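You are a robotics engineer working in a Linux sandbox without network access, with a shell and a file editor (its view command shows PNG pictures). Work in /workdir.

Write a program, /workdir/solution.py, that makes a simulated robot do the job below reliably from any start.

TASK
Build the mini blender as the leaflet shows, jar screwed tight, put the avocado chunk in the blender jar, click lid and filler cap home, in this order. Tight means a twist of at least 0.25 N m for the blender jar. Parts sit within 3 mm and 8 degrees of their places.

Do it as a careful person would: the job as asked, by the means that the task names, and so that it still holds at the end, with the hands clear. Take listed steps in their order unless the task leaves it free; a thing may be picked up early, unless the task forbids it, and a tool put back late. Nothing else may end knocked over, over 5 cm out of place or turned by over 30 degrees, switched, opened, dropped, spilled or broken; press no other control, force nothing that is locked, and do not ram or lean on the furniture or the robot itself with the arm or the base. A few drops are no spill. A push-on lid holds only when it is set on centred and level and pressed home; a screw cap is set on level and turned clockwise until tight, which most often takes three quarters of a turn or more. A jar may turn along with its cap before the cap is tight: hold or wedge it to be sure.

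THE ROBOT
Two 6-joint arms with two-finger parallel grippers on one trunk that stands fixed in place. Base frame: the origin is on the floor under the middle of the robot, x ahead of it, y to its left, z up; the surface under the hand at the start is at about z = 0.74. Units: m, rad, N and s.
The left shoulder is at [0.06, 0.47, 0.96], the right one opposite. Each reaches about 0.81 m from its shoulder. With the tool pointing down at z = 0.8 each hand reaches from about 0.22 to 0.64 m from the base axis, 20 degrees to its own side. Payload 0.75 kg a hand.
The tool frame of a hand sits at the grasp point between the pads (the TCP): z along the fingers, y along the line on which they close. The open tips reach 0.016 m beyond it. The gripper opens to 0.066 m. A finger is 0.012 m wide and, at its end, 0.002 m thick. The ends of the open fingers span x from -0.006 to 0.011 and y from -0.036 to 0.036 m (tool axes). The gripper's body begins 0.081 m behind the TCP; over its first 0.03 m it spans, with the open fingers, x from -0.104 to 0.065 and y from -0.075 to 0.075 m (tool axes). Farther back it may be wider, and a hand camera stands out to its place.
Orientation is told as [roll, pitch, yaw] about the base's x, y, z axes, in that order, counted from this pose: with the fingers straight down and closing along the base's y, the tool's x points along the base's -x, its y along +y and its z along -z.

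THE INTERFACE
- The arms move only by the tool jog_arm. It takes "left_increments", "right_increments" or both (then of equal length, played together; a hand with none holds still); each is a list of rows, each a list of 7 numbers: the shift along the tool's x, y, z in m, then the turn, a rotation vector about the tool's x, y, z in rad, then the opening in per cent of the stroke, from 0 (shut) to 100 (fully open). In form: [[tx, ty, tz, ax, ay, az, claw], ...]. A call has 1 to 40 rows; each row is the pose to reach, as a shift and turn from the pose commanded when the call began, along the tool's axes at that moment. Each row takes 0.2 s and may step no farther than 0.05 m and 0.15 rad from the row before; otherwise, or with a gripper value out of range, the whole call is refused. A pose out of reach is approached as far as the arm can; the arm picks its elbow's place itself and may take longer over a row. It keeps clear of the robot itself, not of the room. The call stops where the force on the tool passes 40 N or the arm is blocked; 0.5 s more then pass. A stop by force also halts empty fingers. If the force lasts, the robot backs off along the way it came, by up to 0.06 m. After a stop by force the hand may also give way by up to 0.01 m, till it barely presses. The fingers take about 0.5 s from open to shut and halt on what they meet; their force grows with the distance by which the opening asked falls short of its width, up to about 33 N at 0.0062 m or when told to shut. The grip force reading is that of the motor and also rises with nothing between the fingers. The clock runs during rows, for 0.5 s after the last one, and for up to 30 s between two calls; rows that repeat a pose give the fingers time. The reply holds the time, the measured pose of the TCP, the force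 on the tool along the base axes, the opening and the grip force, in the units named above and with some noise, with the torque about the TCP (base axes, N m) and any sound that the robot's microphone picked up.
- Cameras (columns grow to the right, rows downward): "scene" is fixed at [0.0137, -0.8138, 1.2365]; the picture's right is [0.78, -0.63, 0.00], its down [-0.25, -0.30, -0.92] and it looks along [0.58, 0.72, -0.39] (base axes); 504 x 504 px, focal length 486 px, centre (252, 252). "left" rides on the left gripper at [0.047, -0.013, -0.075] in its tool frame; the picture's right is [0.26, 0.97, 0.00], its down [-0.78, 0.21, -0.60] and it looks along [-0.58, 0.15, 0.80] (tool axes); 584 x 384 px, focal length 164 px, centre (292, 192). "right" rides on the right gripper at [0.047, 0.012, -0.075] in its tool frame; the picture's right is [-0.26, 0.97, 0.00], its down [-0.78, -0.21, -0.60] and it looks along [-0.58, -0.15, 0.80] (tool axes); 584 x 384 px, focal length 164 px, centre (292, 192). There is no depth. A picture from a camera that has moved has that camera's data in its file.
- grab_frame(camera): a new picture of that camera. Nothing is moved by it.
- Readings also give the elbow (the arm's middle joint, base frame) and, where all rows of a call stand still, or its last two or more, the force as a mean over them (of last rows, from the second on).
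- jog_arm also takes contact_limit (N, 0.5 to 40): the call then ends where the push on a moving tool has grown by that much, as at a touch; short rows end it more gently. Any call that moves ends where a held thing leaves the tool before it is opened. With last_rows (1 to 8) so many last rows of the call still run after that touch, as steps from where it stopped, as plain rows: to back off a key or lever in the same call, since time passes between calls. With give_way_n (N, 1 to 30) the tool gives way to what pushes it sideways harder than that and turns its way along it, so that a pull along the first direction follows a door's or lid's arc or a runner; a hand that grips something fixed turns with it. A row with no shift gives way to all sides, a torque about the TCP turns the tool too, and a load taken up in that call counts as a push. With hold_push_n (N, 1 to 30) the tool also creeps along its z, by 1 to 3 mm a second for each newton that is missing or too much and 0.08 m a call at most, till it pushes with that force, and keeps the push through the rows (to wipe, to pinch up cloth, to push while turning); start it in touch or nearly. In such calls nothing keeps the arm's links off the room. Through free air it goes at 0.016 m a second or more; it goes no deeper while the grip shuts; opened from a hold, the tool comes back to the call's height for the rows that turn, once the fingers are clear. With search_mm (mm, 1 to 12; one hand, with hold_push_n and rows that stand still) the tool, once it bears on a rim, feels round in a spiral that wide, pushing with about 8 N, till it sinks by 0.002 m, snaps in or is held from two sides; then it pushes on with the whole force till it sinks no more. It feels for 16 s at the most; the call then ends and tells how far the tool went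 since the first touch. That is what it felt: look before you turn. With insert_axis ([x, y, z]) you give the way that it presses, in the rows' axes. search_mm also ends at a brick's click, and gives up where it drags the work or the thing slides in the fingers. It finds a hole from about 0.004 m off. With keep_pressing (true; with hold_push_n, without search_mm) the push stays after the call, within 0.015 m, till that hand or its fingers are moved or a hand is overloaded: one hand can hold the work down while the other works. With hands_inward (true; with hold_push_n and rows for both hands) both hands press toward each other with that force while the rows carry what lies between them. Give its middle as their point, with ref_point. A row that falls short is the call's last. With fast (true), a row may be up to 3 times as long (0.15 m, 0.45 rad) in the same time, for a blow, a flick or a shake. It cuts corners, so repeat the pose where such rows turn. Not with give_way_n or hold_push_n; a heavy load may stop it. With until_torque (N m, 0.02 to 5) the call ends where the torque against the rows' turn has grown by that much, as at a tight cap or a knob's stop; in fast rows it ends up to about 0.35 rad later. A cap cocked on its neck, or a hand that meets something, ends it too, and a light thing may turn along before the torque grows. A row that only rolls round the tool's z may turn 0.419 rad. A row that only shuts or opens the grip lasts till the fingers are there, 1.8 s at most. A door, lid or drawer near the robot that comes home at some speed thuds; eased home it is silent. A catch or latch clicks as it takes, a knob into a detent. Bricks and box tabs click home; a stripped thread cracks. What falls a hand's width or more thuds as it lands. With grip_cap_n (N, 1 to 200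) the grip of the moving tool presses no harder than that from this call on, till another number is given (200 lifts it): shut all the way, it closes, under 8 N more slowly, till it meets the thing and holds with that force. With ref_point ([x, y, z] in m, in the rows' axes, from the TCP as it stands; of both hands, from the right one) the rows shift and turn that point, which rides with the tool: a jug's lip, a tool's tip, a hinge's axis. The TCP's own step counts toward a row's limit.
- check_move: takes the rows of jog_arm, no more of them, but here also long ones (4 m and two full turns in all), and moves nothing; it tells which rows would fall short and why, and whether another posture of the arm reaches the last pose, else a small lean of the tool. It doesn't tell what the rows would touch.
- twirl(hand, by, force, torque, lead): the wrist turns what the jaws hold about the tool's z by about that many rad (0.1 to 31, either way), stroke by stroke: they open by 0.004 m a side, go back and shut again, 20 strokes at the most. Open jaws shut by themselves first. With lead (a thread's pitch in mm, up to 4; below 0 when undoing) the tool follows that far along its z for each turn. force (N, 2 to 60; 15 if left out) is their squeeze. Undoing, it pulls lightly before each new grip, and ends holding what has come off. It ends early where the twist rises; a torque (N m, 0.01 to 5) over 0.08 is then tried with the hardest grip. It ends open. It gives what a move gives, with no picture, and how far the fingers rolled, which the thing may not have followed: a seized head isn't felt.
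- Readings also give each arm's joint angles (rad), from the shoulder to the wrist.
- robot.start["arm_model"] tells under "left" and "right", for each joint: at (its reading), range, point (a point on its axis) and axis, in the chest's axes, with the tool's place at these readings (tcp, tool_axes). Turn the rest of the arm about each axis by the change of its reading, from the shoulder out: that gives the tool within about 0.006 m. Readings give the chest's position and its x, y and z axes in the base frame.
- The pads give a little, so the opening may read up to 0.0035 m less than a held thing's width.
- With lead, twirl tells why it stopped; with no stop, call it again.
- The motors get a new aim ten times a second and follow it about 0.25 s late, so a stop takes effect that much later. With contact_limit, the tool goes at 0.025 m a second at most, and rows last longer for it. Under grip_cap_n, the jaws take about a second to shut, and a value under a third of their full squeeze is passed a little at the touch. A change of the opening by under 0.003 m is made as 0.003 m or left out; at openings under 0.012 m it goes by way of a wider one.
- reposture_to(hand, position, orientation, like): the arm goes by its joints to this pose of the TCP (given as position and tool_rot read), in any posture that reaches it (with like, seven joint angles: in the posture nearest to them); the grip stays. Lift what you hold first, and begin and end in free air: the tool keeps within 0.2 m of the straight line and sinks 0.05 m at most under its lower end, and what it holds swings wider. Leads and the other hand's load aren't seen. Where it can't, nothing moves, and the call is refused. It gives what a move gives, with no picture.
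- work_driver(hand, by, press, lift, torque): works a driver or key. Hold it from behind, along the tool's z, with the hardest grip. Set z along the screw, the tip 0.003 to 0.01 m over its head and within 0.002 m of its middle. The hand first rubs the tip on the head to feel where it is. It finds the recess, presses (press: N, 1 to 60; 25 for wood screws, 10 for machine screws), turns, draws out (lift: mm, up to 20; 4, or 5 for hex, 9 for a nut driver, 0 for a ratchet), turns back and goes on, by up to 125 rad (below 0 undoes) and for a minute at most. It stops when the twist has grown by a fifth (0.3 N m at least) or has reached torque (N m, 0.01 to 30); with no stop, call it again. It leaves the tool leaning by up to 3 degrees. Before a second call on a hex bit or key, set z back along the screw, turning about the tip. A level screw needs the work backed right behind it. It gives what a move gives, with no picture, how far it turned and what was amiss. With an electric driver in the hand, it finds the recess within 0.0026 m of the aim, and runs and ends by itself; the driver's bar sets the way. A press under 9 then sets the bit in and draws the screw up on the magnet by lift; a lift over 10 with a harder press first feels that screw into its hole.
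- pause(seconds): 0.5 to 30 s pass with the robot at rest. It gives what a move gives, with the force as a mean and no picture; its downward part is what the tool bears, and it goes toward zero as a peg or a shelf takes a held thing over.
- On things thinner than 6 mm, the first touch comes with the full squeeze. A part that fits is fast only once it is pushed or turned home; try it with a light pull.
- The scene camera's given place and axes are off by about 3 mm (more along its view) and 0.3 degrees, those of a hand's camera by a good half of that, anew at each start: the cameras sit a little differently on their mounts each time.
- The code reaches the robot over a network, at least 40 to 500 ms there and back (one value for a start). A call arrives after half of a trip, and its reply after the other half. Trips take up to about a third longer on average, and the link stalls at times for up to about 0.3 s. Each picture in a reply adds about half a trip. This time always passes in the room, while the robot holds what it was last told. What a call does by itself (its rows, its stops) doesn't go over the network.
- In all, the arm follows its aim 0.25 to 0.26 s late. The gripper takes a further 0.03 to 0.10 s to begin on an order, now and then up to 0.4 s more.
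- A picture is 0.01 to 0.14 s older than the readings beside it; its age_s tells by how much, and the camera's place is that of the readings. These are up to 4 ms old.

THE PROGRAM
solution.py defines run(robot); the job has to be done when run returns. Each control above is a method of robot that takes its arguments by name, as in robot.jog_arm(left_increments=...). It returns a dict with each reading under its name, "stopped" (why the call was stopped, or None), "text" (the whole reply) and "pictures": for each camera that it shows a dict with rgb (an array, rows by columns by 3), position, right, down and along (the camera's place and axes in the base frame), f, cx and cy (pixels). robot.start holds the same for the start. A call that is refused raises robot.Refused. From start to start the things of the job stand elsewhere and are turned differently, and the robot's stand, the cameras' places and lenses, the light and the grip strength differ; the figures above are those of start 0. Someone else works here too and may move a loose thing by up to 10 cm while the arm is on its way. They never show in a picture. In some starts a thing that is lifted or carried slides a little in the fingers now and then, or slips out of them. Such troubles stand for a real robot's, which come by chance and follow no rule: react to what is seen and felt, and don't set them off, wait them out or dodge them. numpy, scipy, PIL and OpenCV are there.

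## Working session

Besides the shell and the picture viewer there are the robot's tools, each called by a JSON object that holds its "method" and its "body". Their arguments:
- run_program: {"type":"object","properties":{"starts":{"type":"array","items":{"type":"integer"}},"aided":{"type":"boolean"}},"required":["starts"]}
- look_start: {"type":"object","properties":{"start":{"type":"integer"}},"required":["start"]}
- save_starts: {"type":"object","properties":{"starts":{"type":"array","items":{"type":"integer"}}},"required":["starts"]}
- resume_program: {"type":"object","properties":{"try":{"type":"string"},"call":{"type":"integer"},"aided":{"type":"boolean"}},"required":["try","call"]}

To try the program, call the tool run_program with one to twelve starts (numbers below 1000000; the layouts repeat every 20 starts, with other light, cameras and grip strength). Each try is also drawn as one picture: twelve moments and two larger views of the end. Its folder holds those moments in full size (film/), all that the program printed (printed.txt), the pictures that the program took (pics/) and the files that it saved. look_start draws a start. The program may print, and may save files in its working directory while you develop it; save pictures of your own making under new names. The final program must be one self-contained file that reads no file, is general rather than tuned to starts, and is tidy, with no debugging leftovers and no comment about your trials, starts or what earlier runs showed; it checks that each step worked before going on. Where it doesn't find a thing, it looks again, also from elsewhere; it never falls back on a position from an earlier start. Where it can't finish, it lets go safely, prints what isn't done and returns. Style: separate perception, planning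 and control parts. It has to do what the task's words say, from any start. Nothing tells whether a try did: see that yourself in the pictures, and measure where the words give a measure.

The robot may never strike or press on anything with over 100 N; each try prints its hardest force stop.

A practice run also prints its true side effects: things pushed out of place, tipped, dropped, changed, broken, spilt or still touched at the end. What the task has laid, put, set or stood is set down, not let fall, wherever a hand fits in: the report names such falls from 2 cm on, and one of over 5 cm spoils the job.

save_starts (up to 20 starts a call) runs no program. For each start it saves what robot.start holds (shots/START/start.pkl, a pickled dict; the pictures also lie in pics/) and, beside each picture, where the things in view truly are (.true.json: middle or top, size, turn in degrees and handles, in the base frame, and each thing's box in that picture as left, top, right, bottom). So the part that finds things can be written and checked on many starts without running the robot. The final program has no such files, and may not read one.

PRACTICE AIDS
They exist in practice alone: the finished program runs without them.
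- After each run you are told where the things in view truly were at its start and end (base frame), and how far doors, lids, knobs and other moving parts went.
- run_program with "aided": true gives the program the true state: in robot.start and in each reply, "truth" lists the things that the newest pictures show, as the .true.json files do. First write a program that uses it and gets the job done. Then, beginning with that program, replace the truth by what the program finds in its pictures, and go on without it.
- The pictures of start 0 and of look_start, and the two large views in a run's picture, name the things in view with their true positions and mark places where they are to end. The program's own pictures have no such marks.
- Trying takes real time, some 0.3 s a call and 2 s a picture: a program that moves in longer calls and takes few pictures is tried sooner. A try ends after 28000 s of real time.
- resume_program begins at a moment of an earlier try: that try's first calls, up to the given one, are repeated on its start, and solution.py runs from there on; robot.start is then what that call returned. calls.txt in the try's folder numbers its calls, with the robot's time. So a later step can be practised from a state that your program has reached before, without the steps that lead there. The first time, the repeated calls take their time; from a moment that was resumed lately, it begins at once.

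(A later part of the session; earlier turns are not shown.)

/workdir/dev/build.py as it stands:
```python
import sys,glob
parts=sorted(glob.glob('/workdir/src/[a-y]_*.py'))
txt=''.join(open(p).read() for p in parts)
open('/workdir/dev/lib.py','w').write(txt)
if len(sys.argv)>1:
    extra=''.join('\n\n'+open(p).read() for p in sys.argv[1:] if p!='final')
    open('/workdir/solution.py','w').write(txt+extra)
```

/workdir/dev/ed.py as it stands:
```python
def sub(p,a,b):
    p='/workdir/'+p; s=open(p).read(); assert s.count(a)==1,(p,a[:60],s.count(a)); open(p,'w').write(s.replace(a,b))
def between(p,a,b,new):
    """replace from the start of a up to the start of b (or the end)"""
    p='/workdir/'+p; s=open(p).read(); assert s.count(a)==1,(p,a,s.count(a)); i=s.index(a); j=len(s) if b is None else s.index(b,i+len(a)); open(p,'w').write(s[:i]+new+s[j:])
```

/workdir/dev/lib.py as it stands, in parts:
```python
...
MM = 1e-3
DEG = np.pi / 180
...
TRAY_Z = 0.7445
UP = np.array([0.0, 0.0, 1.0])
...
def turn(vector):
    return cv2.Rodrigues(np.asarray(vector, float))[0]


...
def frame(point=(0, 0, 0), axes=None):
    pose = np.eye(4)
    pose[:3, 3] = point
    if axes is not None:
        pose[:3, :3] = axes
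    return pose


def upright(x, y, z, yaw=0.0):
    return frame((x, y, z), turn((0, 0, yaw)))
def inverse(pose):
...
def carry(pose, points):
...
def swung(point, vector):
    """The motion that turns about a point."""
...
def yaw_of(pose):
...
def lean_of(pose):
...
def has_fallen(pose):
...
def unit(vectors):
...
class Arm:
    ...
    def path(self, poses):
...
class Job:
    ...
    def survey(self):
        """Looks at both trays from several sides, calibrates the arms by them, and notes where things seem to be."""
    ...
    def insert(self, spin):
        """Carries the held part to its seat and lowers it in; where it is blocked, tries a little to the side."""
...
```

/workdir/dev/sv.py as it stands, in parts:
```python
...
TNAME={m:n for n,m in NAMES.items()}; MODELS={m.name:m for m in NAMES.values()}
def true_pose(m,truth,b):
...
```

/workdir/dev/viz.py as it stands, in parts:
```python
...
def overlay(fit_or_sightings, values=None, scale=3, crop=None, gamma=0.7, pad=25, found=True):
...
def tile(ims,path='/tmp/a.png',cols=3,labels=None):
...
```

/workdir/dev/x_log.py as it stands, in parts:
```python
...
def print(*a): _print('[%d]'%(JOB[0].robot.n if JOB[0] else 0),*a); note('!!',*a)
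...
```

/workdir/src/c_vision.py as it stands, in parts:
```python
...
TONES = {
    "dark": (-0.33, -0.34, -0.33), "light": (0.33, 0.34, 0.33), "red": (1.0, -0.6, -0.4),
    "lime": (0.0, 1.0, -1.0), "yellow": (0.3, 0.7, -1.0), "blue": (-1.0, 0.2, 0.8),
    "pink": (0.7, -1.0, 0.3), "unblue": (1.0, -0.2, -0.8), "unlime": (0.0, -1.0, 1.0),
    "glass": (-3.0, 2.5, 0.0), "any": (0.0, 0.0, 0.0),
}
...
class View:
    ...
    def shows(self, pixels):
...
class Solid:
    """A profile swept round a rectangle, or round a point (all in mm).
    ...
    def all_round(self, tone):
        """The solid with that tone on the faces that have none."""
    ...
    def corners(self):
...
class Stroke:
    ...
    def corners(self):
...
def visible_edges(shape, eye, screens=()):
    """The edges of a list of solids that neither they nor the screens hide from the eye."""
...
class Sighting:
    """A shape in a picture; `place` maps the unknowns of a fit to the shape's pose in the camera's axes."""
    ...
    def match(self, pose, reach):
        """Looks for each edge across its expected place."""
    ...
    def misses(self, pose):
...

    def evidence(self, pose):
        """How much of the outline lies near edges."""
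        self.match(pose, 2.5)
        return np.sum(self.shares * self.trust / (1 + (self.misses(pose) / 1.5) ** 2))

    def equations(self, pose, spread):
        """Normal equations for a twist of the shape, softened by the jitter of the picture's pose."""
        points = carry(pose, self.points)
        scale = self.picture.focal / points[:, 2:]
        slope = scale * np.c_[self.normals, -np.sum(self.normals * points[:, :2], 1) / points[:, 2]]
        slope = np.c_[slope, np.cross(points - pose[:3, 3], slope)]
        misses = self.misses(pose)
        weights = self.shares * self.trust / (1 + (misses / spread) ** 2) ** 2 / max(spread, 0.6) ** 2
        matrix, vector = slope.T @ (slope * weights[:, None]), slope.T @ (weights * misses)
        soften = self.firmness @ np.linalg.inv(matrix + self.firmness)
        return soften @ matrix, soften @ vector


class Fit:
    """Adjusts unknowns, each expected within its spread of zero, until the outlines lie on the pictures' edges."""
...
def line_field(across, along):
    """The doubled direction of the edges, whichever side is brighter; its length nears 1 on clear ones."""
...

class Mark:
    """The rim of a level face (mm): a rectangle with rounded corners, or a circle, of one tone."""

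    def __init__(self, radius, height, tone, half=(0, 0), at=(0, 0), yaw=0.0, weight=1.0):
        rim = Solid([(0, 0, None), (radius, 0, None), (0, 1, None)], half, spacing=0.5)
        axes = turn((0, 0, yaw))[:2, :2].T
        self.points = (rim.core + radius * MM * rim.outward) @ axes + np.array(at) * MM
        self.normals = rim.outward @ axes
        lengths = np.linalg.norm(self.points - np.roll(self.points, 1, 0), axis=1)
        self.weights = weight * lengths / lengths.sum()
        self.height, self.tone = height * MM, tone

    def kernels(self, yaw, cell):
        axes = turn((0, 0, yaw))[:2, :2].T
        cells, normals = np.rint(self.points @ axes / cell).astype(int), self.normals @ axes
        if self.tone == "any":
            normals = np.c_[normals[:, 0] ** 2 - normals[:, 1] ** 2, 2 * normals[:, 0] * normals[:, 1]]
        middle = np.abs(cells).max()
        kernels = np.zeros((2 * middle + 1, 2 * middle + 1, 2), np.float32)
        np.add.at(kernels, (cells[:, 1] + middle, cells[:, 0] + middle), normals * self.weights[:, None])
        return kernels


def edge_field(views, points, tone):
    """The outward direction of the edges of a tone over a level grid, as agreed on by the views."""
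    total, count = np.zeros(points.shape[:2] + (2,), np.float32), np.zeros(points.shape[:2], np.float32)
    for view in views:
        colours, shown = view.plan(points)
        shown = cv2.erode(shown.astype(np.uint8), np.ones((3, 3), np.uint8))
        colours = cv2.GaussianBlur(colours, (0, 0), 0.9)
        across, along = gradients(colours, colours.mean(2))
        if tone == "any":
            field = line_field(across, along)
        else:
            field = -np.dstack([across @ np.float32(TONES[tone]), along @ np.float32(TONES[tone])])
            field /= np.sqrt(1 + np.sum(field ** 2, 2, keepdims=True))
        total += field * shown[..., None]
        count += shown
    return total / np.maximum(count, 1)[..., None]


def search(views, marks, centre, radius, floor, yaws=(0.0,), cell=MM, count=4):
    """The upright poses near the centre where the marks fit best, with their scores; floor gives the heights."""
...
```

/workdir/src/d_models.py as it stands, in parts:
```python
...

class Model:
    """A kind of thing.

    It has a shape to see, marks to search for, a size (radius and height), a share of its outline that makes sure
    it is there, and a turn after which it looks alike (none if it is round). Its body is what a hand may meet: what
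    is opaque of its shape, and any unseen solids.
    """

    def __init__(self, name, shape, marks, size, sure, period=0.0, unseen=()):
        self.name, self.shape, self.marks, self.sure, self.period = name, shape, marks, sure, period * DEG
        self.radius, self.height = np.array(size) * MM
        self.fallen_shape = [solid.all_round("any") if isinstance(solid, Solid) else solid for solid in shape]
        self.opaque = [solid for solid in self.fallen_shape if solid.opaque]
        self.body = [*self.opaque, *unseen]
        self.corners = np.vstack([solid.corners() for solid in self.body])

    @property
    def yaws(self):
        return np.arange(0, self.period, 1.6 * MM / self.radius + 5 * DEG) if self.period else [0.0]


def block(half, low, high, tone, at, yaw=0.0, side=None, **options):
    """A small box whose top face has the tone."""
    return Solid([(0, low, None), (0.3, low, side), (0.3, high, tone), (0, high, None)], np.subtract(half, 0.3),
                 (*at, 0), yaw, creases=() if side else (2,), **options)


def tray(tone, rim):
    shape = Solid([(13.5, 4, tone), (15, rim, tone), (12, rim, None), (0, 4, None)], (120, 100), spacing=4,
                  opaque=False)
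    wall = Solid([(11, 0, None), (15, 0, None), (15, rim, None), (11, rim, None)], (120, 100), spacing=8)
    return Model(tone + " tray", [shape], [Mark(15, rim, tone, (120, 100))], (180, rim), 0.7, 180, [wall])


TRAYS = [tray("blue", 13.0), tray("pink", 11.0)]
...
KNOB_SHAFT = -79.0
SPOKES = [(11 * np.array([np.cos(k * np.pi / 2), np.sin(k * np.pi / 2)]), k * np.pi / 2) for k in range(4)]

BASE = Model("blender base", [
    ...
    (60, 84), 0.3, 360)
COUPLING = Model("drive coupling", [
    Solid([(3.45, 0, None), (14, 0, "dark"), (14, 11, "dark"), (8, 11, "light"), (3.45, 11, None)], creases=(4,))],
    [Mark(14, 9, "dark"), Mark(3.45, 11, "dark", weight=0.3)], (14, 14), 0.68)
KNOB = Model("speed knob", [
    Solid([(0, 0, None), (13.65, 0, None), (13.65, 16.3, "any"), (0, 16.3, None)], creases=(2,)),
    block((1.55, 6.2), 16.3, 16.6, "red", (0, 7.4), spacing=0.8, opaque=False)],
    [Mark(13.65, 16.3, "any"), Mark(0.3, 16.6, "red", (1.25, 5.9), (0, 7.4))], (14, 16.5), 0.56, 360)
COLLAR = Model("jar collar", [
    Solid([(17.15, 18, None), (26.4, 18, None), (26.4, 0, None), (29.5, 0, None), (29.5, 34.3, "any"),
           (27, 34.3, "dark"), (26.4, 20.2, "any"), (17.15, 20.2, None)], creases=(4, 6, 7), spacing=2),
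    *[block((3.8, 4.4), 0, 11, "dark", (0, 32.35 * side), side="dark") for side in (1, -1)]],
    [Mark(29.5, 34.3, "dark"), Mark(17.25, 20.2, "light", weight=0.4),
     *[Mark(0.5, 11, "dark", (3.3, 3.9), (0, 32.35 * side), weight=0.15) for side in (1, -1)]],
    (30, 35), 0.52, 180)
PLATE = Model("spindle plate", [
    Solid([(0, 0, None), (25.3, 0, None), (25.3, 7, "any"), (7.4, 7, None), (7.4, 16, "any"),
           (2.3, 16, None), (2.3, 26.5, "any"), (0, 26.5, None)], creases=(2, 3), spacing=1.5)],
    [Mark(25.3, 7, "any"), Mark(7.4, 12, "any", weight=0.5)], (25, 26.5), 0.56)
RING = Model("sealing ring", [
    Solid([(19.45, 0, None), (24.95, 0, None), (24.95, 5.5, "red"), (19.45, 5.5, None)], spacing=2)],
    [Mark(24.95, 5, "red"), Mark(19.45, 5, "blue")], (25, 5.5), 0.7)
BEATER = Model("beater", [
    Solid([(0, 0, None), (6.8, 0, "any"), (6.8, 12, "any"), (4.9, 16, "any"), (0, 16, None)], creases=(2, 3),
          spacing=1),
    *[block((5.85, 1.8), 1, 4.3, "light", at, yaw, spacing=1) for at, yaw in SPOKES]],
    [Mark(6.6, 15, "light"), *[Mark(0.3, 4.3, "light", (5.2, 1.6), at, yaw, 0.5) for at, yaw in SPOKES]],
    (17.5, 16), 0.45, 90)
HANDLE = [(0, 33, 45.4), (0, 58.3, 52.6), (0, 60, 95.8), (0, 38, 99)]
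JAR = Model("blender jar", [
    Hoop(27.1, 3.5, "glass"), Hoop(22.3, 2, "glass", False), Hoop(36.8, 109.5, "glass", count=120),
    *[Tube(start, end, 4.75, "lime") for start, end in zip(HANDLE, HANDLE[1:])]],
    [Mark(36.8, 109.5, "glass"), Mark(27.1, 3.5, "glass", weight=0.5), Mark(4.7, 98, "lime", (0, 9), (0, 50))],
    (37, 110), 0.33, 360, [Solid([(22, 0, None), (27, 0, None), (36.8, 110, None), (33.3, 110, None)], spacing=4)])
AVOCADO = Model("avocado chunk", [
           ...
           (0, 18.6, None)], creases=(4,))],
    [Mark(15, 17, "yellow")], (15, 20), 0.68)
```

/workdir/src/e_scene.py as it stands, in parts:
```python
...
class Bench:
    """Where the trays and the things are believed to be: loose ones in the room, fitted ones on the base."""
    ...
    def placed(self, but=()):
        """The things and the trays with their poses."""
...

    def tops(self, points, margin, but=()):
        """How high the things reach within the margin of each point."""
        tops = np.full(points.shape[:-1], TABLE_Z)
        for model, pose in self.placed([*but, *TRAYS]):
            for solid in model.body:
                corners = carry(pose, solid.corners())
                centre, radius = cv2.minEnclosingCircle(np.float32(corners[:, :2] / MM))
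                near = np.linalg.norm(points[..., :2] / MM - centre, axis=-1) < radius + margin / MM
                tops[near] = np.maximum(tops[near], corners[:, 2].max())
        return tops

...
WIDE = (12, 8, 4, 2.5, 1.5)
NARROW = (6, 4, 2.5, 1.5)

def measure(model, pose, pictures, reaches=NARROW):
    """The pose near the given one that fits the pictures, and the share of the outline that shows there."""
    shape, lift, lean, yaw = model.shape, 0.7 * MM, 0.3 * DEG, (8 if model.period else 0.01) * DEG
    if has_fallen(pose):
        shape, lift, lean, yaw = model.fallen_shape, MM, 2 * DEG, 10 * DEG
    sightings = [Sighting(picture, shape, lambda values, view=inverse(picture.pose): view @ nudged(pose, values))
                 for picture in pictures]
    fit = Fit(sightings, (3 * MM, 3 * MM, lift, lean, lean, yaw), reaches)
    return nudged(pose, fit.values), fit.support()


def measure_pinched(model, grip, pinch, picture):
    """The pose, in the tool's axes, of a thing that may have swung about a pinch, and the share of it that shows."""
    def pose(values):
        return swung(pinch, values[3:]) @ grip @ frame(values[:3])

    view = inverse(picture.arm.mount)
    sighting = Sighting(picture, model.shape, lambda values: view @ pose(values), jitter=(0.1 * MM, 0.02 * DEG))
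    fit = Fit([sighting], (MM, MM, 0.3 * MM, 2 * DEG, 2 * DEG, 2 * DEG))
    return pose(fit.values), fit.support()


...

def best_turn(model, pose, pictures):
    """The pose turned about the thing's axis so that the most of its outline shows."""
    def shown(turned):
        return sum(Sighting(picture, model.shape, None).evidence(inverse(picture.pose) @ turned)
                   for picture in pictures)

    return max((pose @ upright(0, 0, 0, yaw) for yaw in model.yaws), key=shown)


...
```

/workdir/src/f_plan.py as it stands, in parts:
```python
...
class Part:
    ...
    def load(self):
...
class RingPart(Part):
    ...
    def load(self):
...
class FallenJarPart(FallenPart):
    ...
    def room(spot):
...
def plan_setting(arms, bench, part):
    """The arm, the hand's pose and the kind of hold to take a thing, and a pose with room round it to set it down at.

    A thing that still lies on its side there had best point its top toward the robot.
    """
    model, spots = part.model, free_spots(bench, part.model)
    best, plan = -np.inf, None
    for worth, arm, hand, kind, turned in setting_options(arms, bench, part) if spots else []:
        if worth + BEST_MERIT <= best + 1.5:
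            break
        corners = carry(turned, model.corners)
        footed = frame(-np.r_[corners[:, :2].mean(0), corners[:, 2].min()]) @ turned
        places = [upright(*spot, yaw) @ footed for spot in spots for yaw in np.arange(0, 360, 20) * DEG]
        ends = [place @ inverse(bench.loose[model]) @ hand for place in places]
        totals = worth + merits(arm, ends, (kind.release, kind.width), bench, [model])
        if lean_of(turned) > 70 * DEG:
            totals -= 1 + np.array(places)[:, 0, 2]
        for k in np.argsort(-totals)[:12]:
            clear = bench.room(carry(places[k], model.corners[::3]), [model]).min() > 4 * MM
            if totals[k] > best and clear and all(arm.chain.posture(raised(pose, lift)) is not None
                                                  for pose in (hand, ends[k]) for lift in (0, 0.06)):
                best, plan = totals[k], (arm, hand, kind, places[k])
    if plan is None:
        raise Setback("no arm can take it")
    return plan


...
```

View /tmp/a.png

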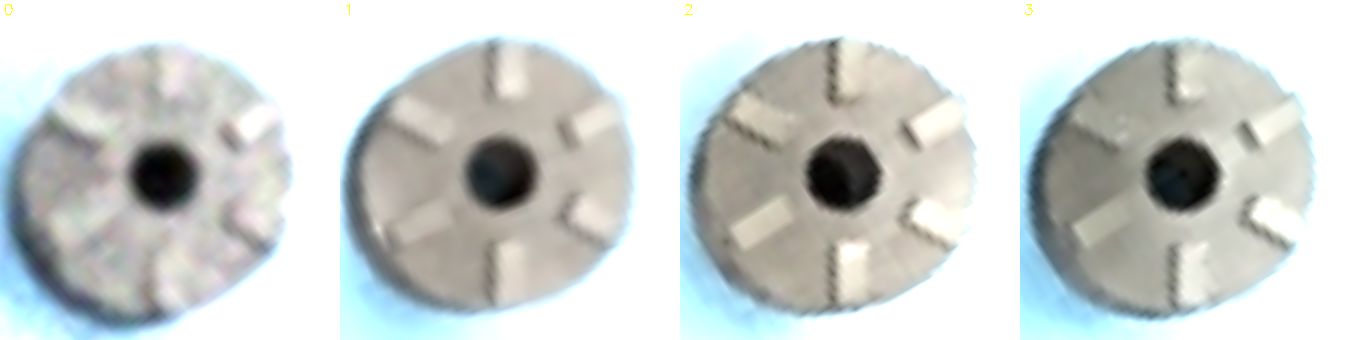

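```bash
cd /workdir; python3 - <<'E'
import sys,re; sys.path.insert(0,'dev')
from ed import *
between('src/c_vision.py','class Mark:','    def kernels','''class Mark:
    """Edges at one height as seen from above: points, outward normals, weights, and the colour weights of a tone."""

    def __init__(self, points, normals, weights, height, tone):
        self.points, self.normals, self.weights, self.height, self.tone = points, normals, weights, height, tuple(tone)

''')
sub('src/c_vision.py','''        if self.tone == "any":
            normals''','''        if not any(self.tone):
            normals''')
sub('src/c_vision.py','''def edge_field(''','''def rim(radius, height, tone, half=(0, 0), at=(0, 0), yaw=0.0, weight=1.0):
    """The mark of a level face (mm): a rectangle with rounded corners, or a circle."""
    face = Solid([(0, 0, None), (radius, 0, None), (0, 1, None)], half, spacing=0.5)
    axes = turn((0, 0, yaw))[:2, :2].T
    points = (face.core + radius * MM * face.outward) @ axes + np.array(at) * MM
    lengths = np.linalg.norm(points - np.roll(points, 1, 0), axis=1)
    return Mark(points, face.outward @ axes, weight * lengths / lengths.sum(), height * MM, TONES[tone])


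def trace(shape, pose, layer):
    """The marks of a shape at a pose, one for each tone and each layer of that thickness."""
    rows = visible_edges(shape, carry(inverse(pose), UP))
    points, steps, out = carry(pose, rows[:, :3]), rows[:, 3:6] @ pose[:2, :3].T, rows[:, 6:9] @ pose[:2, :3].T
    normals = unit(steps[:, ::-1] * (1, -1))
    normals *= np.sign(np.sum(normals * out, 1))[:, None]
    keys = np.c_[layer * np.rint(points[:, 2] / layer), rows[:, 9:]]
    groups = [(np.all(keys == key, axis=1), key) for key in np.unique(keys, axis=0)]
    return [Mark(points[own, :2], normals[own], np.linalg.norm(steps[own], axis=1), key[0], key[1:])
            for own, key in groups]


def edge_field(''')
sub('src/c_vision.py','''        if tone == "any":
            field = line_field(across, along)
        else:
            field = -np.dstack([across @ np.float32(TONES[tone]), along @ np.float32(TONES[tone])])
            field /= np.sqrt(1 + np.sum(field ** 2, 2, keepdims=True))
''','''        if any(tone):
            field = -np.dstack([across @ np.float32(tone), along @ np.float32(tone)])
            field /= np.sqrt(1 + np.sum(field ** 2, 2, keepdims=True))
        else:
            field = line_field(across, along)
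''')
between('src/c_vision.py','    def evidence(','    def equations','''    def evidence(self, pose, slack=1.5):
        """How much of the outline lies near edges, less a part of all that should show."""
        self.match(pose, slack + 1)
        return np.sum(self.shares * (np.minimum(2 * self.trust, 1) / (1 + (self.misses(pose) / slack) ** 4) - 0.35))

''')
p='/workdir/src/d_models.py'; s=open(p).read()
s=s.replace('def tray(tone, rim):','def tray(tone, depth):').replace('(15, rim, tone), (12, rim, None)','(15, depth, tone), (12, depth, None)').replace('(15, rim, None), (11, rim, None)','(15, depth, None), (11, depth, None)').replace('Mark(15, rim, tone','Mark(15, depth, tone').replace('(180, rim)','(180, depth)').replace('Mark(','rim(')
open(p,'w').write(s)
between('src/d_models.py','class Model:','def block(','''class Model:
    """A kind of thing.

    Upright, it has a shape to see, marks to search for, a size (radius and height), a share of its outline that
    makes sure it is there, and a turn after which it looks alike (none if it is round). Its whole shape adds the
    faint solids, and gives its own tone to the faces that have none. Its body is what a hand may meet. Its falls are
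    the leans, and the spins about its axis, at which it can come to lie.
    """

    def __init__(self, name, shape, marks, size, sure, period=0.0, faint=(), tone="any", falls=()):
        self.name, self.shape, self.marks, self.sure, self.period = name, shape, marks, sure, period * DEG
        self.radius, self.height = np.array(size) * MM
        self.whole_shape = [solid.all_round(tone) if isinstance(solid, Solid) else solid for solid in (*shape, *faint)]
        self.opaque = [solid for solid in self.whole_shape[:len(shape)] if solid.opaque]
        self.body = [*self.opaque, *faint]
        self.corners = np.vstack([solid.corners() for solid in self.body])
        self.falls = [self.footed(turn((0, lean * DEG, 0)) @ turn((0, 0, spin * DEG))) for lean, spin in falls]

    @property
    def yaws(self):
        return np.arange(0, self.period, 1.6 * MM / self.radius + 5 * DEG) if self.period else [0.0]

    def footed(self, axes):
        """The pose with these axes at which the thing rests on the origin."""
        return frame(-np.r_[axes[:2, 2] * self.height / 2, (self.corners @ axes[2]).min()], axes)

    def middle(self, pose):
        return carry(pose, self.height / 2 * UP)

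    def sure_at(self, pose):
        return 0.75 * self.sure if has_fallen(pose) else self.sure


''')
between('src/d_models.py','COUPLING = Model','RING = Model','''COUPLING = Model("drive coupling", [
    Solid([(3.45, 0, None), (14, 0, "dark"), (14, 11, "dark"), (8, 11, "light"), (3.45, 11, None)], creases=(4,))],
    [rim(14, 9, "dark"), rim(3.45, 11, "dark", weight=0.3)], (14, 14), 0.68, tone="dark", falls=[(90, 0), (180, 0)],
    faint=[block((3.2, 1.2), 11, 14, "light", at, yaw, spacing=0.8) for at, yaw in spokes(6, 10.6)])
KNOB = Model("speed knob", [
    Solid([(0, 10, None), (3, 10, None), (3, 0, None), (13.65, 0, None), (13.65, 16.3, "any"), (0, 16.3, None)],
          creases=(2, 4)),
    block((1.55, 6.2), 16.3, 16.6, "red", (0, 7.4), spacing=0.8, opaque=False)],
    [rim(13.65, 16.3, "any"), rim(0.3, 16.6, "red", (1.25, 5.9), (0, 7.4))], (14, 16.5), 0.56, 360,
    falls=[(90, 0), (180, 0)])
COLLAR = Model("jar collar", [
    Solid([(17.15, 18, None), (26.4, 18, None), (26.4, 0, None), (29.5, 0, None), (29.5, 34.3, "any"),
           (27, 34.3, "dark"), (26.4, 20.2, "any"), (17.15, 20.2, None)], creases=(4, 6, 7), spacing=2),
    *[block((3.8, 4.4), 0, 11, "dark", (0, 32.35 * side), side="dark") for side in (1, -1)]],
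    [rim(29.5, 34.3, "dark"), rim(17.25, 20.2, "light", weight=0.4),
     *[rim(0.5, 11, "dark", (3.3, 3.9), (0, 32.35 * side), weight=0.15) for side in (1, -1)]],
    (30, 35), 0.52, 180, tone="dark", falls=[(90, 0), (180, 0)])
PLATE = Model("spindle plate", [
    Solid([(0, 0, "dark"), (12, 0, "dark"), (12, 5, None), (25.3, 5, None), (25.3, 7, "any"), (7.4, 7, None),
           (7.4, 16, "any"), (2.3, 16, None), (2.3, 26.5, "any"), (0, 26.5, None)], creases=(4, 5), spacing=1.5)],
    [rim(25.3, 7, "any"), rim(7.4, 12, "any", weight=0.5)], (25, 26.5), 0.56, falls=[(139, 0)])
''')
sub('src/d_models.py','''SPOKES = [(11 * np.array([np.cos(k * np.pi / 2), np.sin(k * np.pi / 2)]), k * np.pi / 2) for k in range(4)]
''','')
sub('src/d_models.py','''def tray(''','''def spokes(count, radius):
    """Points evenly spread round a circle, each with its direction."""
    return [(radius * np.array([np.cos(yaw), np.sin(yaw)]), yaw) for yaw in np.arange(count) * 2 * np.pi / count]


def tray(''')
s=open(p).read().replace('in SPOKES','in spokes(4, 11)').replace('(17.5, 16), 0.45, 90)','(17.5, 16), 0.45, 90, tone="light", falls=[(122, 45)])')
s=s.replace('''    (37, 110), 0.33, 360, [Solid([(22, 0, None), (27, 0, None), (36.8, 110, None), (33.3, 110, None)], spacing=4)])''','''    (37, 110), 0.33, 360, tone="glass", falls=[(85, -27), (85, 207)],
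    faint=[Solid([(22, 0, None), (27, 0, None), (36.8, 110, None), (33.3, 110, None)], spacing=4)])''')
s=s.replace('(15, 20), 0.68)','(15, 20), 0.68, tone="yellow", falls=[(90, 0), (180, 0)])')
open(p,'w').write(s)
between('src/e_scene.py','def measure(model','def measure_pinched','''def measure(model, pose, pictures, reaches=NARROW):
    """The pose near the given one that fits the pictures, and the share of the outline that shows there."""
    shape, spreads = model.shape, (3 * MM, 3 * MM, 0.7 * MM, 0.3 * DEG, 0.3 * DEG, (8 if model.period else 0.01) * DEG)
    if has_fallen(pose):
        shape, spreads = model.whole_shape, (3 * MM, 3 * MM, 1.2 * MM, 4 * DEG, 4 * DEG, 8 * DEG)

    def moved(values):
        return frame(values[:3]) @ swung(model.middle(pose), values[3:]) @ pose

    fit = Fit([Sighting(picture, shape, lambda values, view=inverse(picture.pose): view @ moved(values))
               for picture in pictures], spreads, reaches)
    return moved(fit.values), fit.support()


''')
between('src/e_scene.py','def best_turn',None,'''def evidence(shape, pose, pictures, slack=1.5):
    return sum(Sighting(picture, shape, None).evidence(inverse(picture.pose) @ pose, slack) for picture in pictures)


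def best_turn(shape, pose, pictures, yaws):
    """The pose turned about the thing's axis so that the most of its outline shows."""
    return max((pose @ upright(0, 0, 0, yaw) for yaw in yaws), key=lambda turned: evidence(shape, turned, pictures))


def candidates(bench, model, pictures, centre, radius):
    """Poses near the centre, clear of the other things, at which the thing may stand; best first, with their support."""
    found = []
    for _, pose in search(pictures, model.marks, centre, radius, bench.floor, model.yaws, count=6):
        if bench.is_vacant(model, pose):
            near = sorted(pictures, key=lambda picture: np.linalg.norm(picture.pose[:3, 3] - pose[:3, 3]))[:6]
            pose, support = measure(model, pose, near)
            if model in (COLLAR, KNOB) and support > 0.7 * model.sure:
                pose, support = measure(model, best_turn(model.shape, pose, near, model.yaws), near)
            found.append((pose, support))
    return sorted(found, key=lambda candidate: -candidate[1])


def all_candidates(bench, model, pictures, centre, radius):
    """Like the candidates, but also fallen over; those first whose whole shape shows best."""
    found, cell = candidates(bench, model, pictures, centre, radius)[:3], MM + 0.04 * model.radius
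    spins = np.arange(0, model.period or 60 * DEG, 10 * DEG)
    for fall in model.falls:
        marks = trace(model.whole_shape, fall, 4 * cell)
        for _, place in search(pictures, marks, centre, radius, bench.floor, np.arange(0, 360, 10) * DEG, cell, 3):
            for flip in (0, np.pi) if lean_of(fall) < 100 * DEG and model is not JAR else (0,):
                if bench.is_vacant(model, place @ fall):
                    pose, support = measure(model, place @ upright(0, 0, 0, flip) @ fall, pictures, WIDE)
                    if model in (COUPLING, KNOB, COLLAR) and support > 0.3:
                        pose, support = measure(model, best_turn(model.whole_shape, pose, pictures, spins), pictures)
                    found.append((pose, support))

    def rank(candidate):
        pose = best_turn(model.whole_shape, candidate[0], pictures, spins) if model is COUPLING else candidate[0]
        return evidence(model.whole_shape, pose, pictures, 0.8)

    return sorted((candidate for candidate in found if candidate[1] > 0.7 * model.sure_at(candidate[0])), key=rank)[::-1]
''')
sub('src/e_scene.py','''    def tops(''','''    def is_vacant(self, model, pose):
        """Tells whether the thing can be at that pose without being mistaken for another."""
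        middle = model.middle(pose)
        apart = all(np.linalg.norm((other.middle(place) - middle)[:2]) > other.radius + 0.5 * model.radius
                    for other, place in self.placed([model, *TRAYS]))
        return apart and self.room(middle[None], [model, *TRAYS])[0] > 7 * MM

    def tops(''')
sub('src/f_plan.py','''        corners = carry(turned, model.corners)
        footed = frame(-np.r_[corners[:, :2].mean(0), corners[:, 2].min()]) @ turned
''','''        footed = model.footed(turned[:3, :3])
''')
E
python3 dev/build.py; cat > dev/f7.py <<'E'
from sv import *
import time,lib
def show(run,L,pics,m,tag,P,truth,c=None,rad=None):
    e=L['pics'][P[0].index]; b=Bench(e['bench']['trays']); b.loose={MODELS[k]:v for k,v in e['bench']['loose'].items() if k!=m.name}
    T=true_pose(m,truth,b); t=truth[TNAME[m]]; t0=time.time()
    C=all_candidates(b,m,P,T[:3,3]+(0.006,0.004,0),rad)
    def ev(p):
        if m is COUPLING: p=best_turn(m.whole_shape,p,P,np.arange(0,60,10)*DEG)
        return evidence(m.whole_shape,p,P,0.8)
    print(run[:3],tag,'T%d'%t['tilt'],'n%d'%len(P),' | '.join('L%.0f h%.0f d%.0f s%.2f e%.0f'%(lean_of(p)/DEG,np.arctan2(p[1,2],p[0,2])/DEG*(45<lean_of(p)/DEG<160),1000*np.linalg.norm((m.middle(p)-T[:3,3])[:2]),s,ev(p)) for p,s in C[:3]),'%.0fs'%(time.time()-t0),flush=True)
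    return C
if __name__=='__main__':
  for run in ('035','036','037'):
    L,pics=load(run)
    for name,tag,a,b,pose in L['sets']:
        if len(sys.argv)>2 and not any(k in tag for k in sys.argv[2].split(',')): continue
        m=MODELS[name]; tag+=' h%.0f'%(np.arctan2(pose[1,2],pose[0,2])/DEG)
        if 'w' in sys.argv[1]: show(run,L,pics,m,tag,pics[a:a+3],pics[a+2].truth,rad=0.15)
        if 'c' in sys.argv[1]: show(run,L,pics,m,tag,pics[a+3:a+5],pics[a+4].truth,rad=0.02)
        if 'x' in sys.argv[1]: show(run,L,pics,m,tag,pics[a+5:a+8],pics[a+6].truth,rad=0.02)
E
cd dev; (python3 f7.py w > /tmp/p1.txt 2>&1 & python3 f7.py cx > /tmp/p2.txt 2>&1; wait); cat /tmp/p1.txt; echo; cat /tmp/p2.txt
```

```text
035 coupling90 h-0 T90 n3  3s
035 knob90 h-180 T90 n3 L95 h91 d121 s0.42 e2 | L174 h-0 d8 s0.40 e-0 4s
036 coupling90 h-160 T90 n3 L89 h-160 d1 s0.63 e51 | L96 h20 d2 s0.61 e38 7s
036 coupling180 h-176 T180 n3 L180 h-0 d1 s0.83 e62 | L0 h-0 d1 s0.99 e14 5s
036 knob90 h100 T88 n3 L172 h-0 d0 s0.47 e8 | L87 h54 d116 s0.43 e5 | L89 h-122 d118 s0.36 e-1 7s
036 knob180 h140 T180 n3 L174 h-0 d2 s0.70 e35 3s
036 cap90 h159 T90 n3 L90 h159 d1 s0.67 e35 | L0 h-0 d2 s0.64 e13 | L0 h0 d2 s0.64 e13 2s
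037 collar90 h-168 T90 n3 L90 h-170 d1 s0.67 e84 | L91 h10 d1 s0.69 e78 9s
037 collar180 h174 T180 n3 L179 h0 d1 s0.59 e93 | L1 h-0 d1 s0.69 e58 | L91 h-140 d1 s0.29 e-39 8s
037 plate90 h-157 T139 n3 L137 h-159 d0 s0.89 e84 | L0 h0 d2 s0.40 e-6 2s
037 beater90 h124 T125 n3 L124 h103 d3 s0.73 e56 3s
037 cap90 h180 T90 n3 L90 h-179 d5 s0.82 e45 | L0 h0 d3 s0.60 e22 | L0 h-0 d3 s0.59 e21 2s

035 coupling90 h-0 T90 n2 L89 h-1 d1 s0.83 e48 | L88 h180 d2 s0.43 e12 5s
035 coupling90 h-0 T90 n3 L88 h-1 d1 s0.57 e46 | L88 h-1 d1 s0.57 e46 | L95 h177 d1 s0.54 e34 11s
035 knob90 h-180 T90 n2 L81 h-95 d2 s0.42 e5 | L87 h-0 d11 s0.38 e2 | L177 h-0 d2 s0.34 e-5 3s
035 knob90 h-180 T90 n3 L81 h86 d7 s0.42 e-0 | L94 h-96 d7 s0.39 e-1 | L179 h-0 d6 s0.38 e-2 4s
036 coupling90 h-160 T90 n2 L88 h-160 d1 s0.58 e35 | L98 h19 d1 s0.66 e29 5s
036 coupling90 h-160 T90 n3 L88 h-159 d1 s0.64 e66 | L94 h21 d2 s0.48 e24 7s
036 coupling180 h-176 T180 n2 L178 h0 d1 s0.84 e49 | L178 h0 d1 s0.84 e49 | L177 h0 d1 s0.84 e49 6s
036 coupling180 h-176 T180 n3 L177 h0 d2 s0.84 e77 | L177 h0 d2 s0.84 e77 | L177 h0 d2 s0.84 e77 9s
036 knob90 h100 T88 n2 L79 h7 d8 s0.55 e12 | L177 h-0 d4 s0.45 e4 | L97 h-167 d10 s0.43 e3 3s
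036 knob90 h100 T88 n3 L175 h0 d1 s0.34 e-10 2s
036 knob180 h140 T180 n2 L174 h-0 d2 s0.74 e26 | L175 h-0 d2 s0.75 e25 | L175 h-0 d2 s0.73 e25 3s
036 knob180 h140 T180 n3 L174 h0 d1 s0.50 e15 | L175 h-0 d2 s0.49 e12 3s
036 cap90 h159 T90 n2 L88 h158 d1 s0.80 e37 | L91 h-22 d1 s0.49 e10 | L176 h-0 d1 s0.48 e9 1s
036 cap90 h159 T90 n3 L90 h158 d0 s0.61 e35 | L89 h-20 d1 s0.42 e4 | L0 h-0 d2 s0.49 e1 1s
037 collar90 h-168 T90 n2 L91 h-170 d1 s0.73 e85 | L90 h10 d1 s0.64 e57 2s
037 collar90 h-168 T90 n3 L90 h-170 d1 s0.60 e83 | L91 h10 d1 s0.55 e72 3s
037 collar180 h174 T180 n2 L179 h0 d1 s0.56 e63 | L0 h-0 d1 s0.66 e32 | L90 h135 d9 s0.28 e-30 2s
037 collar180 h174 T180 n3 L179 h0 d1 s0.54 e76 | L0 h0 d1 s0.63 e29 4s
037 plate90 h-157 T139 n2 L136 h-160 d1 s0.76 e46 1s
037 plate90 h-157 T139 n3 L136 h-160 d0 s0.77 e77 1s
037 beater90 h124 T125 n2 L124 h101 d3 s0.64 e33 | L122 h20 d15 s0.24 e-20 1s
037 beater90 h124 T125 n3 L124 h102 d3 s0.69 e67 2s
037 cap90 h180 T90 n2 L89 h-179 d5 s0.66 e25 | L0 h-0 d3 s0.63 e13 | L0 h-0 d3 s0.61 e11 1s
037 cap90 h180 T90 n3 L92 h-177 d5 s0.75 e52 | L79 h-1 d4 s0.47 e12 | L177 h-0 d5 s0.42 e3 1s
```

```bash
cd /workdir/dev; cat > f8.py <<'E'
from sv import *
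ims=[]
for run,k in (('035',0),('035',1),('036',2)):
    L,pics=load(run); name,tag,a,b,pose=L['sets'][k]; m=MODELS[name]; e=L['pics'][a]; B=Bench(e['bench']['trays']); T=true_pose(m,pics[a+2].truth,B)
    f=m.falls[0]; cell=MM+0.04*m.radius; h=np.arctan2(pose[1,2],pose[0,2]); P0=upright(*T[:2,3],TRAY_Z,h)@f
    for nm,shape in (('whole',m.whole_shape),('opaque',m.opaque)):
      for c in (cell,MM):
        S=search(pics[a:a+3],trace(shape,f,4*c),T[:3,3],0.15,B.floor,np.arange(0,360,10)*DEG,c,4)
        print(tag,nm,'%.1f'%(c*1000),['%.2f d%.0f h%.0f'%(s,1000*np.linalg.norm((p-T)[:2,3]),yaw_of(p)/DEG) for s,p in S],'true h%.0f'%(h/DEG))
    P=pics[a+3:a+8]; P1=measure(m,P0,P,WIDE)[0]; P1=best_turn(m.whole_shape,P1,P,np.arange(0,360,10)*DEG); P1,s=measure(m,P1,P); print(s,1000*(m.middle(P1)-m.middle(P0)))
    for p in P[1:]:
        S=Sighting(p,m.whole_shape,lambda v,p=p: inverse(p.pose)@P1); S.match(S.place(0),1.5); ims+=overlay([S],0,scale=300,pad=6)
tile(ims,cols=4)
E
python3 f8.py
```

```text
coupling90 whole 1.6 ['0.46 d87 h-70', '0.46 d66 h10', '0.45 d69 h-40', '0.45 d57 h90'] true h-0
coupling90 whole 1.0 ['0.42 d1 h180', '0.41 d70 h-40', '0.40 d85 h-60', '0.37 d92 h130'] true h-0
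coupling90 opaque 1.6 ['0.68 d85 h120', '0.66 d67 h140', '0.64 d62 h180', '0.64 d96 h80'] true h-0
coupling90 opaque 1.0 ['0.61 d93 h-90', '0.57 d87 h150', '0.56 d90 h-80', '0.55 d70 h-40'] true h-0
0.6442844156620804 [ 0.7  0.  -0.1]
knob90 whole 1.6 ['0.54 d76 h10', '0.50 d121 h-90', '0.49 d96 h-40', '0.48 d92 h90'] true h-180
knob90 whole 1.0 ['0.53 d4 h180', '0.47 d119 h-90', '0.47 d77 h0', '0.44 d92 h90'] true h-180
knob90 opaque 1.6 ['0.54 d79 h180', '0.51 d3 h0', '0.46 d92 h-90', '0.44 d118 h-90'] true h-180
knob90 opaque 1.0 ['0.57 d4 h0', '0.52 d77 h180', '0.44 d117 h-90', '0.43 d90 h100'] true h-180
0.5696943273074109 [ 3.5 -2.6  2.2]
knob90 whole 1.6 ['0.54 d118 h90', '0.52 d144 h90', '0.48 d130 h120', '0.47 d116 h50'] true h100
knob90 whole 1.0 ['0.49 d118 h90', '0.47 d143 h90', '0.45 d127 h110', '0.45 d143 h-90'] true h100
knob90 opaque 1.6 ['0.49 d118 h90', '0.46 d129 h120', '0.45 d88 h-10', '0.43 d146 h-90'] true h100
knob90 opaque 1.0 ['0.45 d1 h-80', '0.45 d114 h-60', '0.44 d86 h160', '0.40 d118 h70'] true h100
0.6561327623841651 [ 2.1 -0.9  2.9]
```

View /tmp/a.png

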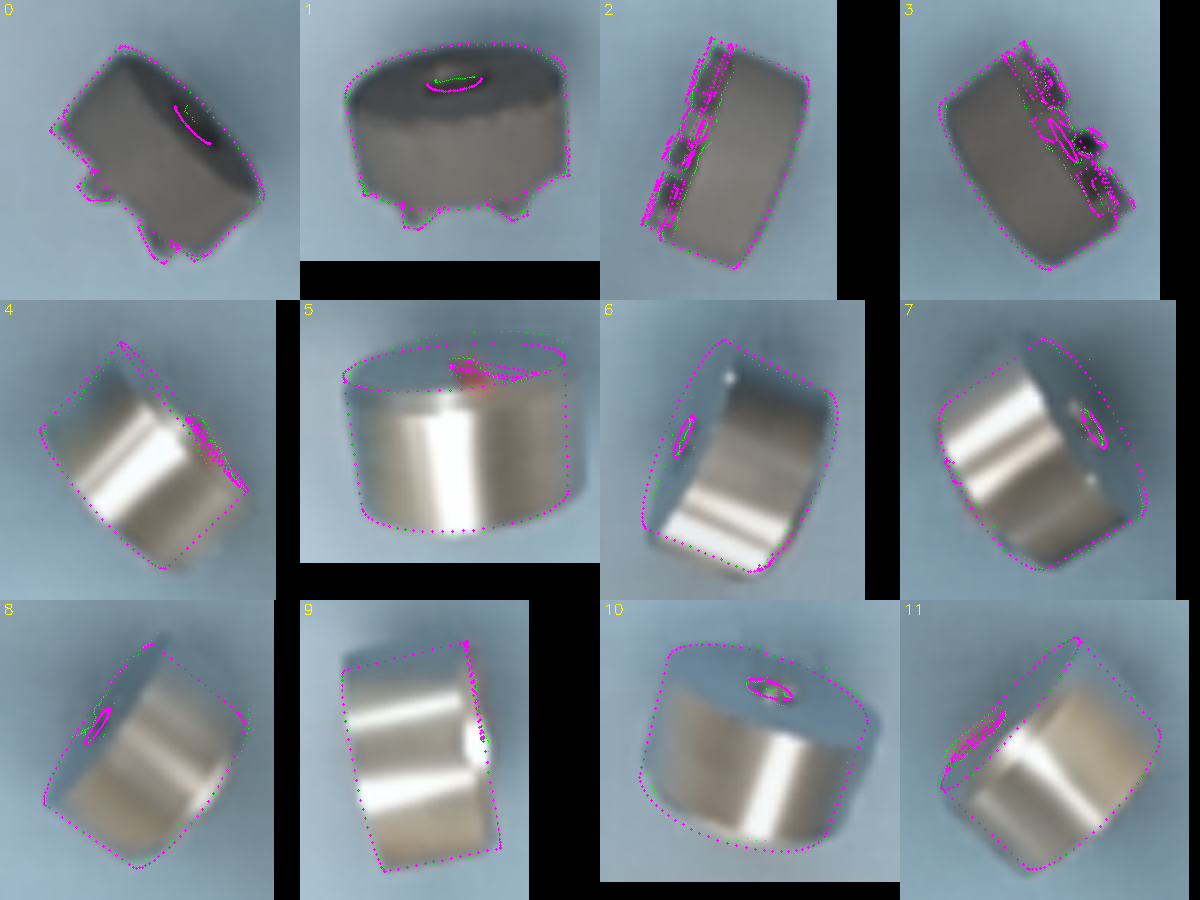

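```bash
cd /workdir/dev; cat > f9.py <<'E'
from sv import *
import lib
D=[]
for run,k in (('035',1),('036',2),('036',3)):
    L,pics=load(run); name,tag,a,b,pose=L['sets'][k]; e=L['pics'][a]; B=Bench(e['bench']['trays']); T=true_pose(KNOB,pics[a+2].truth,B)
    D.append((pics[a:a+8],T,np.arctan2(pose[1,2],pose[0,2]),k==3))
U=[]
for run in ('034_start12','034_start14','034_start15','033_start21','033_start23','033_start25'):
    L,pics,arms,b=survey(run); T=true_pose(KNOB,pics[3].truth,b); U.append(([p for p in pics if p.tag=='Look' and np.linalg.norm(p.pose[:2,3]-T[:2,3])<0.16],T))
for r,zs,zt,rt in ((13.65,16.29,16.3,13.65),(14.9,14.3,15.6,13.65),(14.6,14,15.3,13.65),(14.9,13.7,15,13.65),(14.6,14.8,16,13.65)):
    M=Model('k',[Solid([(0,10,None),(3,10,None),(3,0,None),(r,0,None),(r,zs,None),(rt,zt,'any'),(0,zt,None)],creases=(2,3,5)),block((1.55,6.2),zt,zt+0.4,'red',(0,7.4),spacing=0.8,opaque=False)],[],(14,16.5),0.5,360,falls=[(90,0),(180,0)])
    out=[]
    for P,T,h,flip in D:
        P0=upright(*T[:2,3],TRAY_Z,h)@M.falls[flip]; P1=measure(M,P0,P)[0]; P1=best_turn(M.whole_shape,P1,P,np.arange(0,360,10)*DEG); P1,s=measure(M,P1,P); out.append('%.2f z%.1f'%(s,1000*(M.middle(P1)-M.middle(P0))[2]))
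    u=[measure(M,T,P) for P,T in U]
    print(r,zs,zt,out,'up',np.round([x[1]*100 for x in u]),'dz',np.array([1000*(x[0][2,3]-T[2,3]) for x,(P,T) in zip(u,U)]))
E
python3 f9.py
```

```text
13.65 16.29 16.3 ['0.61 z2.8', '0.68 z3.8', '0.45 z2.6'] up [ 88.  94. 100.  85.  83.  93.] dz [0.9 0.4 0.  0.1 0.4 0.8]
14.9 14.3 15.6 ['0.67 z1.2', '0.76 z1.0', '0.73 z0.2'] up [87. 94. 99. 85. 85. 92.] dz [1.2 0.7 0.1 0.2 0.6 1.3]
14.6 14 15.3 ['0.67 z2.3', '0.69 z2.1', '0.66 z1.5'] up [86. 94. 99. 85. 85. 92.] dz [1.3 0.8 0.1 0.2 0.7 1.5]
14.9 13.7 15 ['0.71 z1.2', '0.66 z1.2', '0.74 z0.7'] up [85. 94. 99. 85. 84. 92.] dz [1.4 0.9 0.1 0.2 0.8 1.7]
14.6 14.8 16 ['0.69 z2.1', '0.80 z1.8', '0.68 z0.9'] up [88. 94. 99. 85. 84. 93.] dz [1.1 0.6 0.  0.1 0.5 1. ]
```

```bash
cd /workdir; python3 - <<'E'
import sys,re; sys.path.insert(0,'dev')
from ed import *
between('src/d_models.py','''    Solid([(0, 10, None), (3, 10''','''    falls=[(90, 0), (180, 0)])
COLLAR''','''    Solid([(0, 10, None), (3, 10, None), (3, 0, None), (14.9, 0, None), (14.9, 14.7, None), (13.65, 16, "any"),
           (0, 16, None)], creases=(2, 3, 5)),
    block((1.55, 6.2), 16, 16.4, "red", (0, 7.4), spacing=0.8, opaque=False)],
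    [rim(13.65, 16, "any"), rim(0.3, 16.4, "red", (1.25, 5.9), (0, 7.4))], (15, 16.5), 0.56, 360,
''')
between('src/e_scene.py','''    found, cell = candidates(''','''    def rank(''','''    found, cell = candidates(bench, model, pictures, centre, radius)[:3], max(MM, 0.05 * model.radius)
    spins = np.arange(0, model.period or 60 * DEG, 10 * DEG)
    for fall in model.falls:
        marks = trace(model.whole_shape, fall, 5 * cell)
        places = search(pictures, marks, centre, radius, bench.floor, np.arange(0, 360, 12) * DEG, cell, 12)
        places = [place for score, place in places if bench.is_vacant(model, place @ fall)]
        flips = (0, np.pi) if lean_of(fall) < 100 * DEG and model is not JAR else (0,)
        for place, flip in product(places[:1 + int(radius / 0.04)], flips):
            pose, support = measure(model, place @ upright(0, 0, 0, flip) @ fall, pictures)
            if model in (COUPLING, KNOB, COLLAR) and support > 0.3:
                pose, support = measure(model, best_turn(model.whole_shape, pose, pictures, spins), pictures)
            found.append((pose, support))

''')
sub('dev/f7.py',"if __name__=='__main__':\n",'''if __name__=='__main__' and 'j' in sys.argv[1]:
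    L,pics=load('034_start28')
    for a in (16,19,22,25): show('034',L,pics,JAR,'jar%d'%a,pics[a:a+3],pics[a].truth,rad=0.15)
elif __name__=='__main__':
''')
E
python3 dev/build.py; cd dev; (python3 f7.py w > /tmp/p1.txt 2>&1 & (python3 f7.py cx knob; python3 f7.py j) > /tmp/p2.txt 2>&1; wait); cat /tmp/p1.txt; echo; cat /tmp/p2.txt
```

```text
035 coupling90 h-0 T90 n3 L89 h-1 d0 s0.68 e53 | L89 h-179 d1 s0.51 e23 | L93 h-96 d160 s0.37 e-3 13s
035 knob90 h-180 T90 n3 L88 h179 d2 s0.69 e52 | L94 h-4 d3 s0.72 e41 | L170 h-0 d149 s0.45 e3 12s
036 coupling90 h-160 T90 n3 L89 h-160 d1 s0.63 e51 | L96 h20 d2 s0.61 e38 12s
036 coupling180 h-176 T180 n3 L180 h-0 d1 s0.83 e63 | L0 h-0 d1 s0.99 e14 11s
036 knob90 h100 T88 n3 L88 h99 d1 s0.77 e66 | L90 h-80 d2 s0.76 e54 | L176 h-0 d2 s0.42 e4 12s
036 knob180 h140 T180 n3 L174 h-0 d2 s0.81 e57 | L179 h-0 d156 s0.46 e2 | L89 h95 d120 s0.34 e-2 9s
036 cap90 h159 T90 n3 L90 h159 d1 s0.66 e36 | L0 h-0 d2 s0.64 e13 | L0 h0 d2 s0.64 e13 5s
037 collar90 h-168 T90 n3 L90 h-170 d1 s0.68 e83 | L91 h10 d1 s0.66 e76 13s
037 collar180 h174 T180 n3 L179 h0 d1 s0.60 e92 | L1 h-0 d1 s0.69 e58 | L91 h49 d1 s0.29 e-36 13s
037 plate90 h-157 T139 n3 L137 h-159 d0 s0.89 e85 | L137 h2 d137 s0.34 e-5 | L0 h0 d2 s0.40 e-6 5s
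037 beater90 h124 T125 n3 L124 h103 d3 s0.73 e56 | L121 h179 d149 s0.28 e-9 | L122 h130 d96 s0.27 e-15 7s
037 cap90 h180 T90 n3 L91 h-179 d5 s0.83 e44 | L0 h0 d3 s0.60 e22 | L0 h-0 d3 s0.59 e21 5s

035 knob90 h-180 T90 n2 L97 h-92 d1 s0.38 e-4 | L173 h0 d1 s0.29 e-11 2s
035 knob90 h-180 T90 n3 L90 h180 d3 s0.71 e69 | L89 h1 d4 s0.61 e37 | L172 h-0 d6 s0.39 e-6 3s
036 knob90 h100 T88 n2 L175 h-0 d3 s0.35 e-6 | L85 h5 d10 s0.34 e-7 2s
036 knob90 h100 T88 n3 L175 h0 d1 s0.31 e-19 2s
036 knob180 h140 T180 n2 L172 h0 d2 s0.93 e48 | L92 h-9 d5 s0.42 e3 | L88 h169 d4 s0.34 e-4 2s
036 knob180 h140 T180 n3 L178 h-0 d2 s0.69 e66 2s
034 jar16 T77 n3 L83 h70 d5 s0.44 e24 | L83 h-56 d151 s0.28 e-15 | L87 h173 d66 s0.27 e-39 14s
034 jar19 T77 n3 L84 h71 d6 s0.42 e9 | L76 h72 d3 s0.27 e-39 | L84 h2 d79 s0.21 e-46 15s
034 jar22 T77 n3 L77 h71 d4 s0.61 e92 | L85 h80 d153 s0.18 e-21 | L83 h-119 d37 s0.26 e-77 14s
034 jar25 T77 n3 L76 h70 d6 s0.53 e37 | L80 h-6 d112 s0.32 e-10 | L91 h70 d32 s0.35 e-17 13s
```

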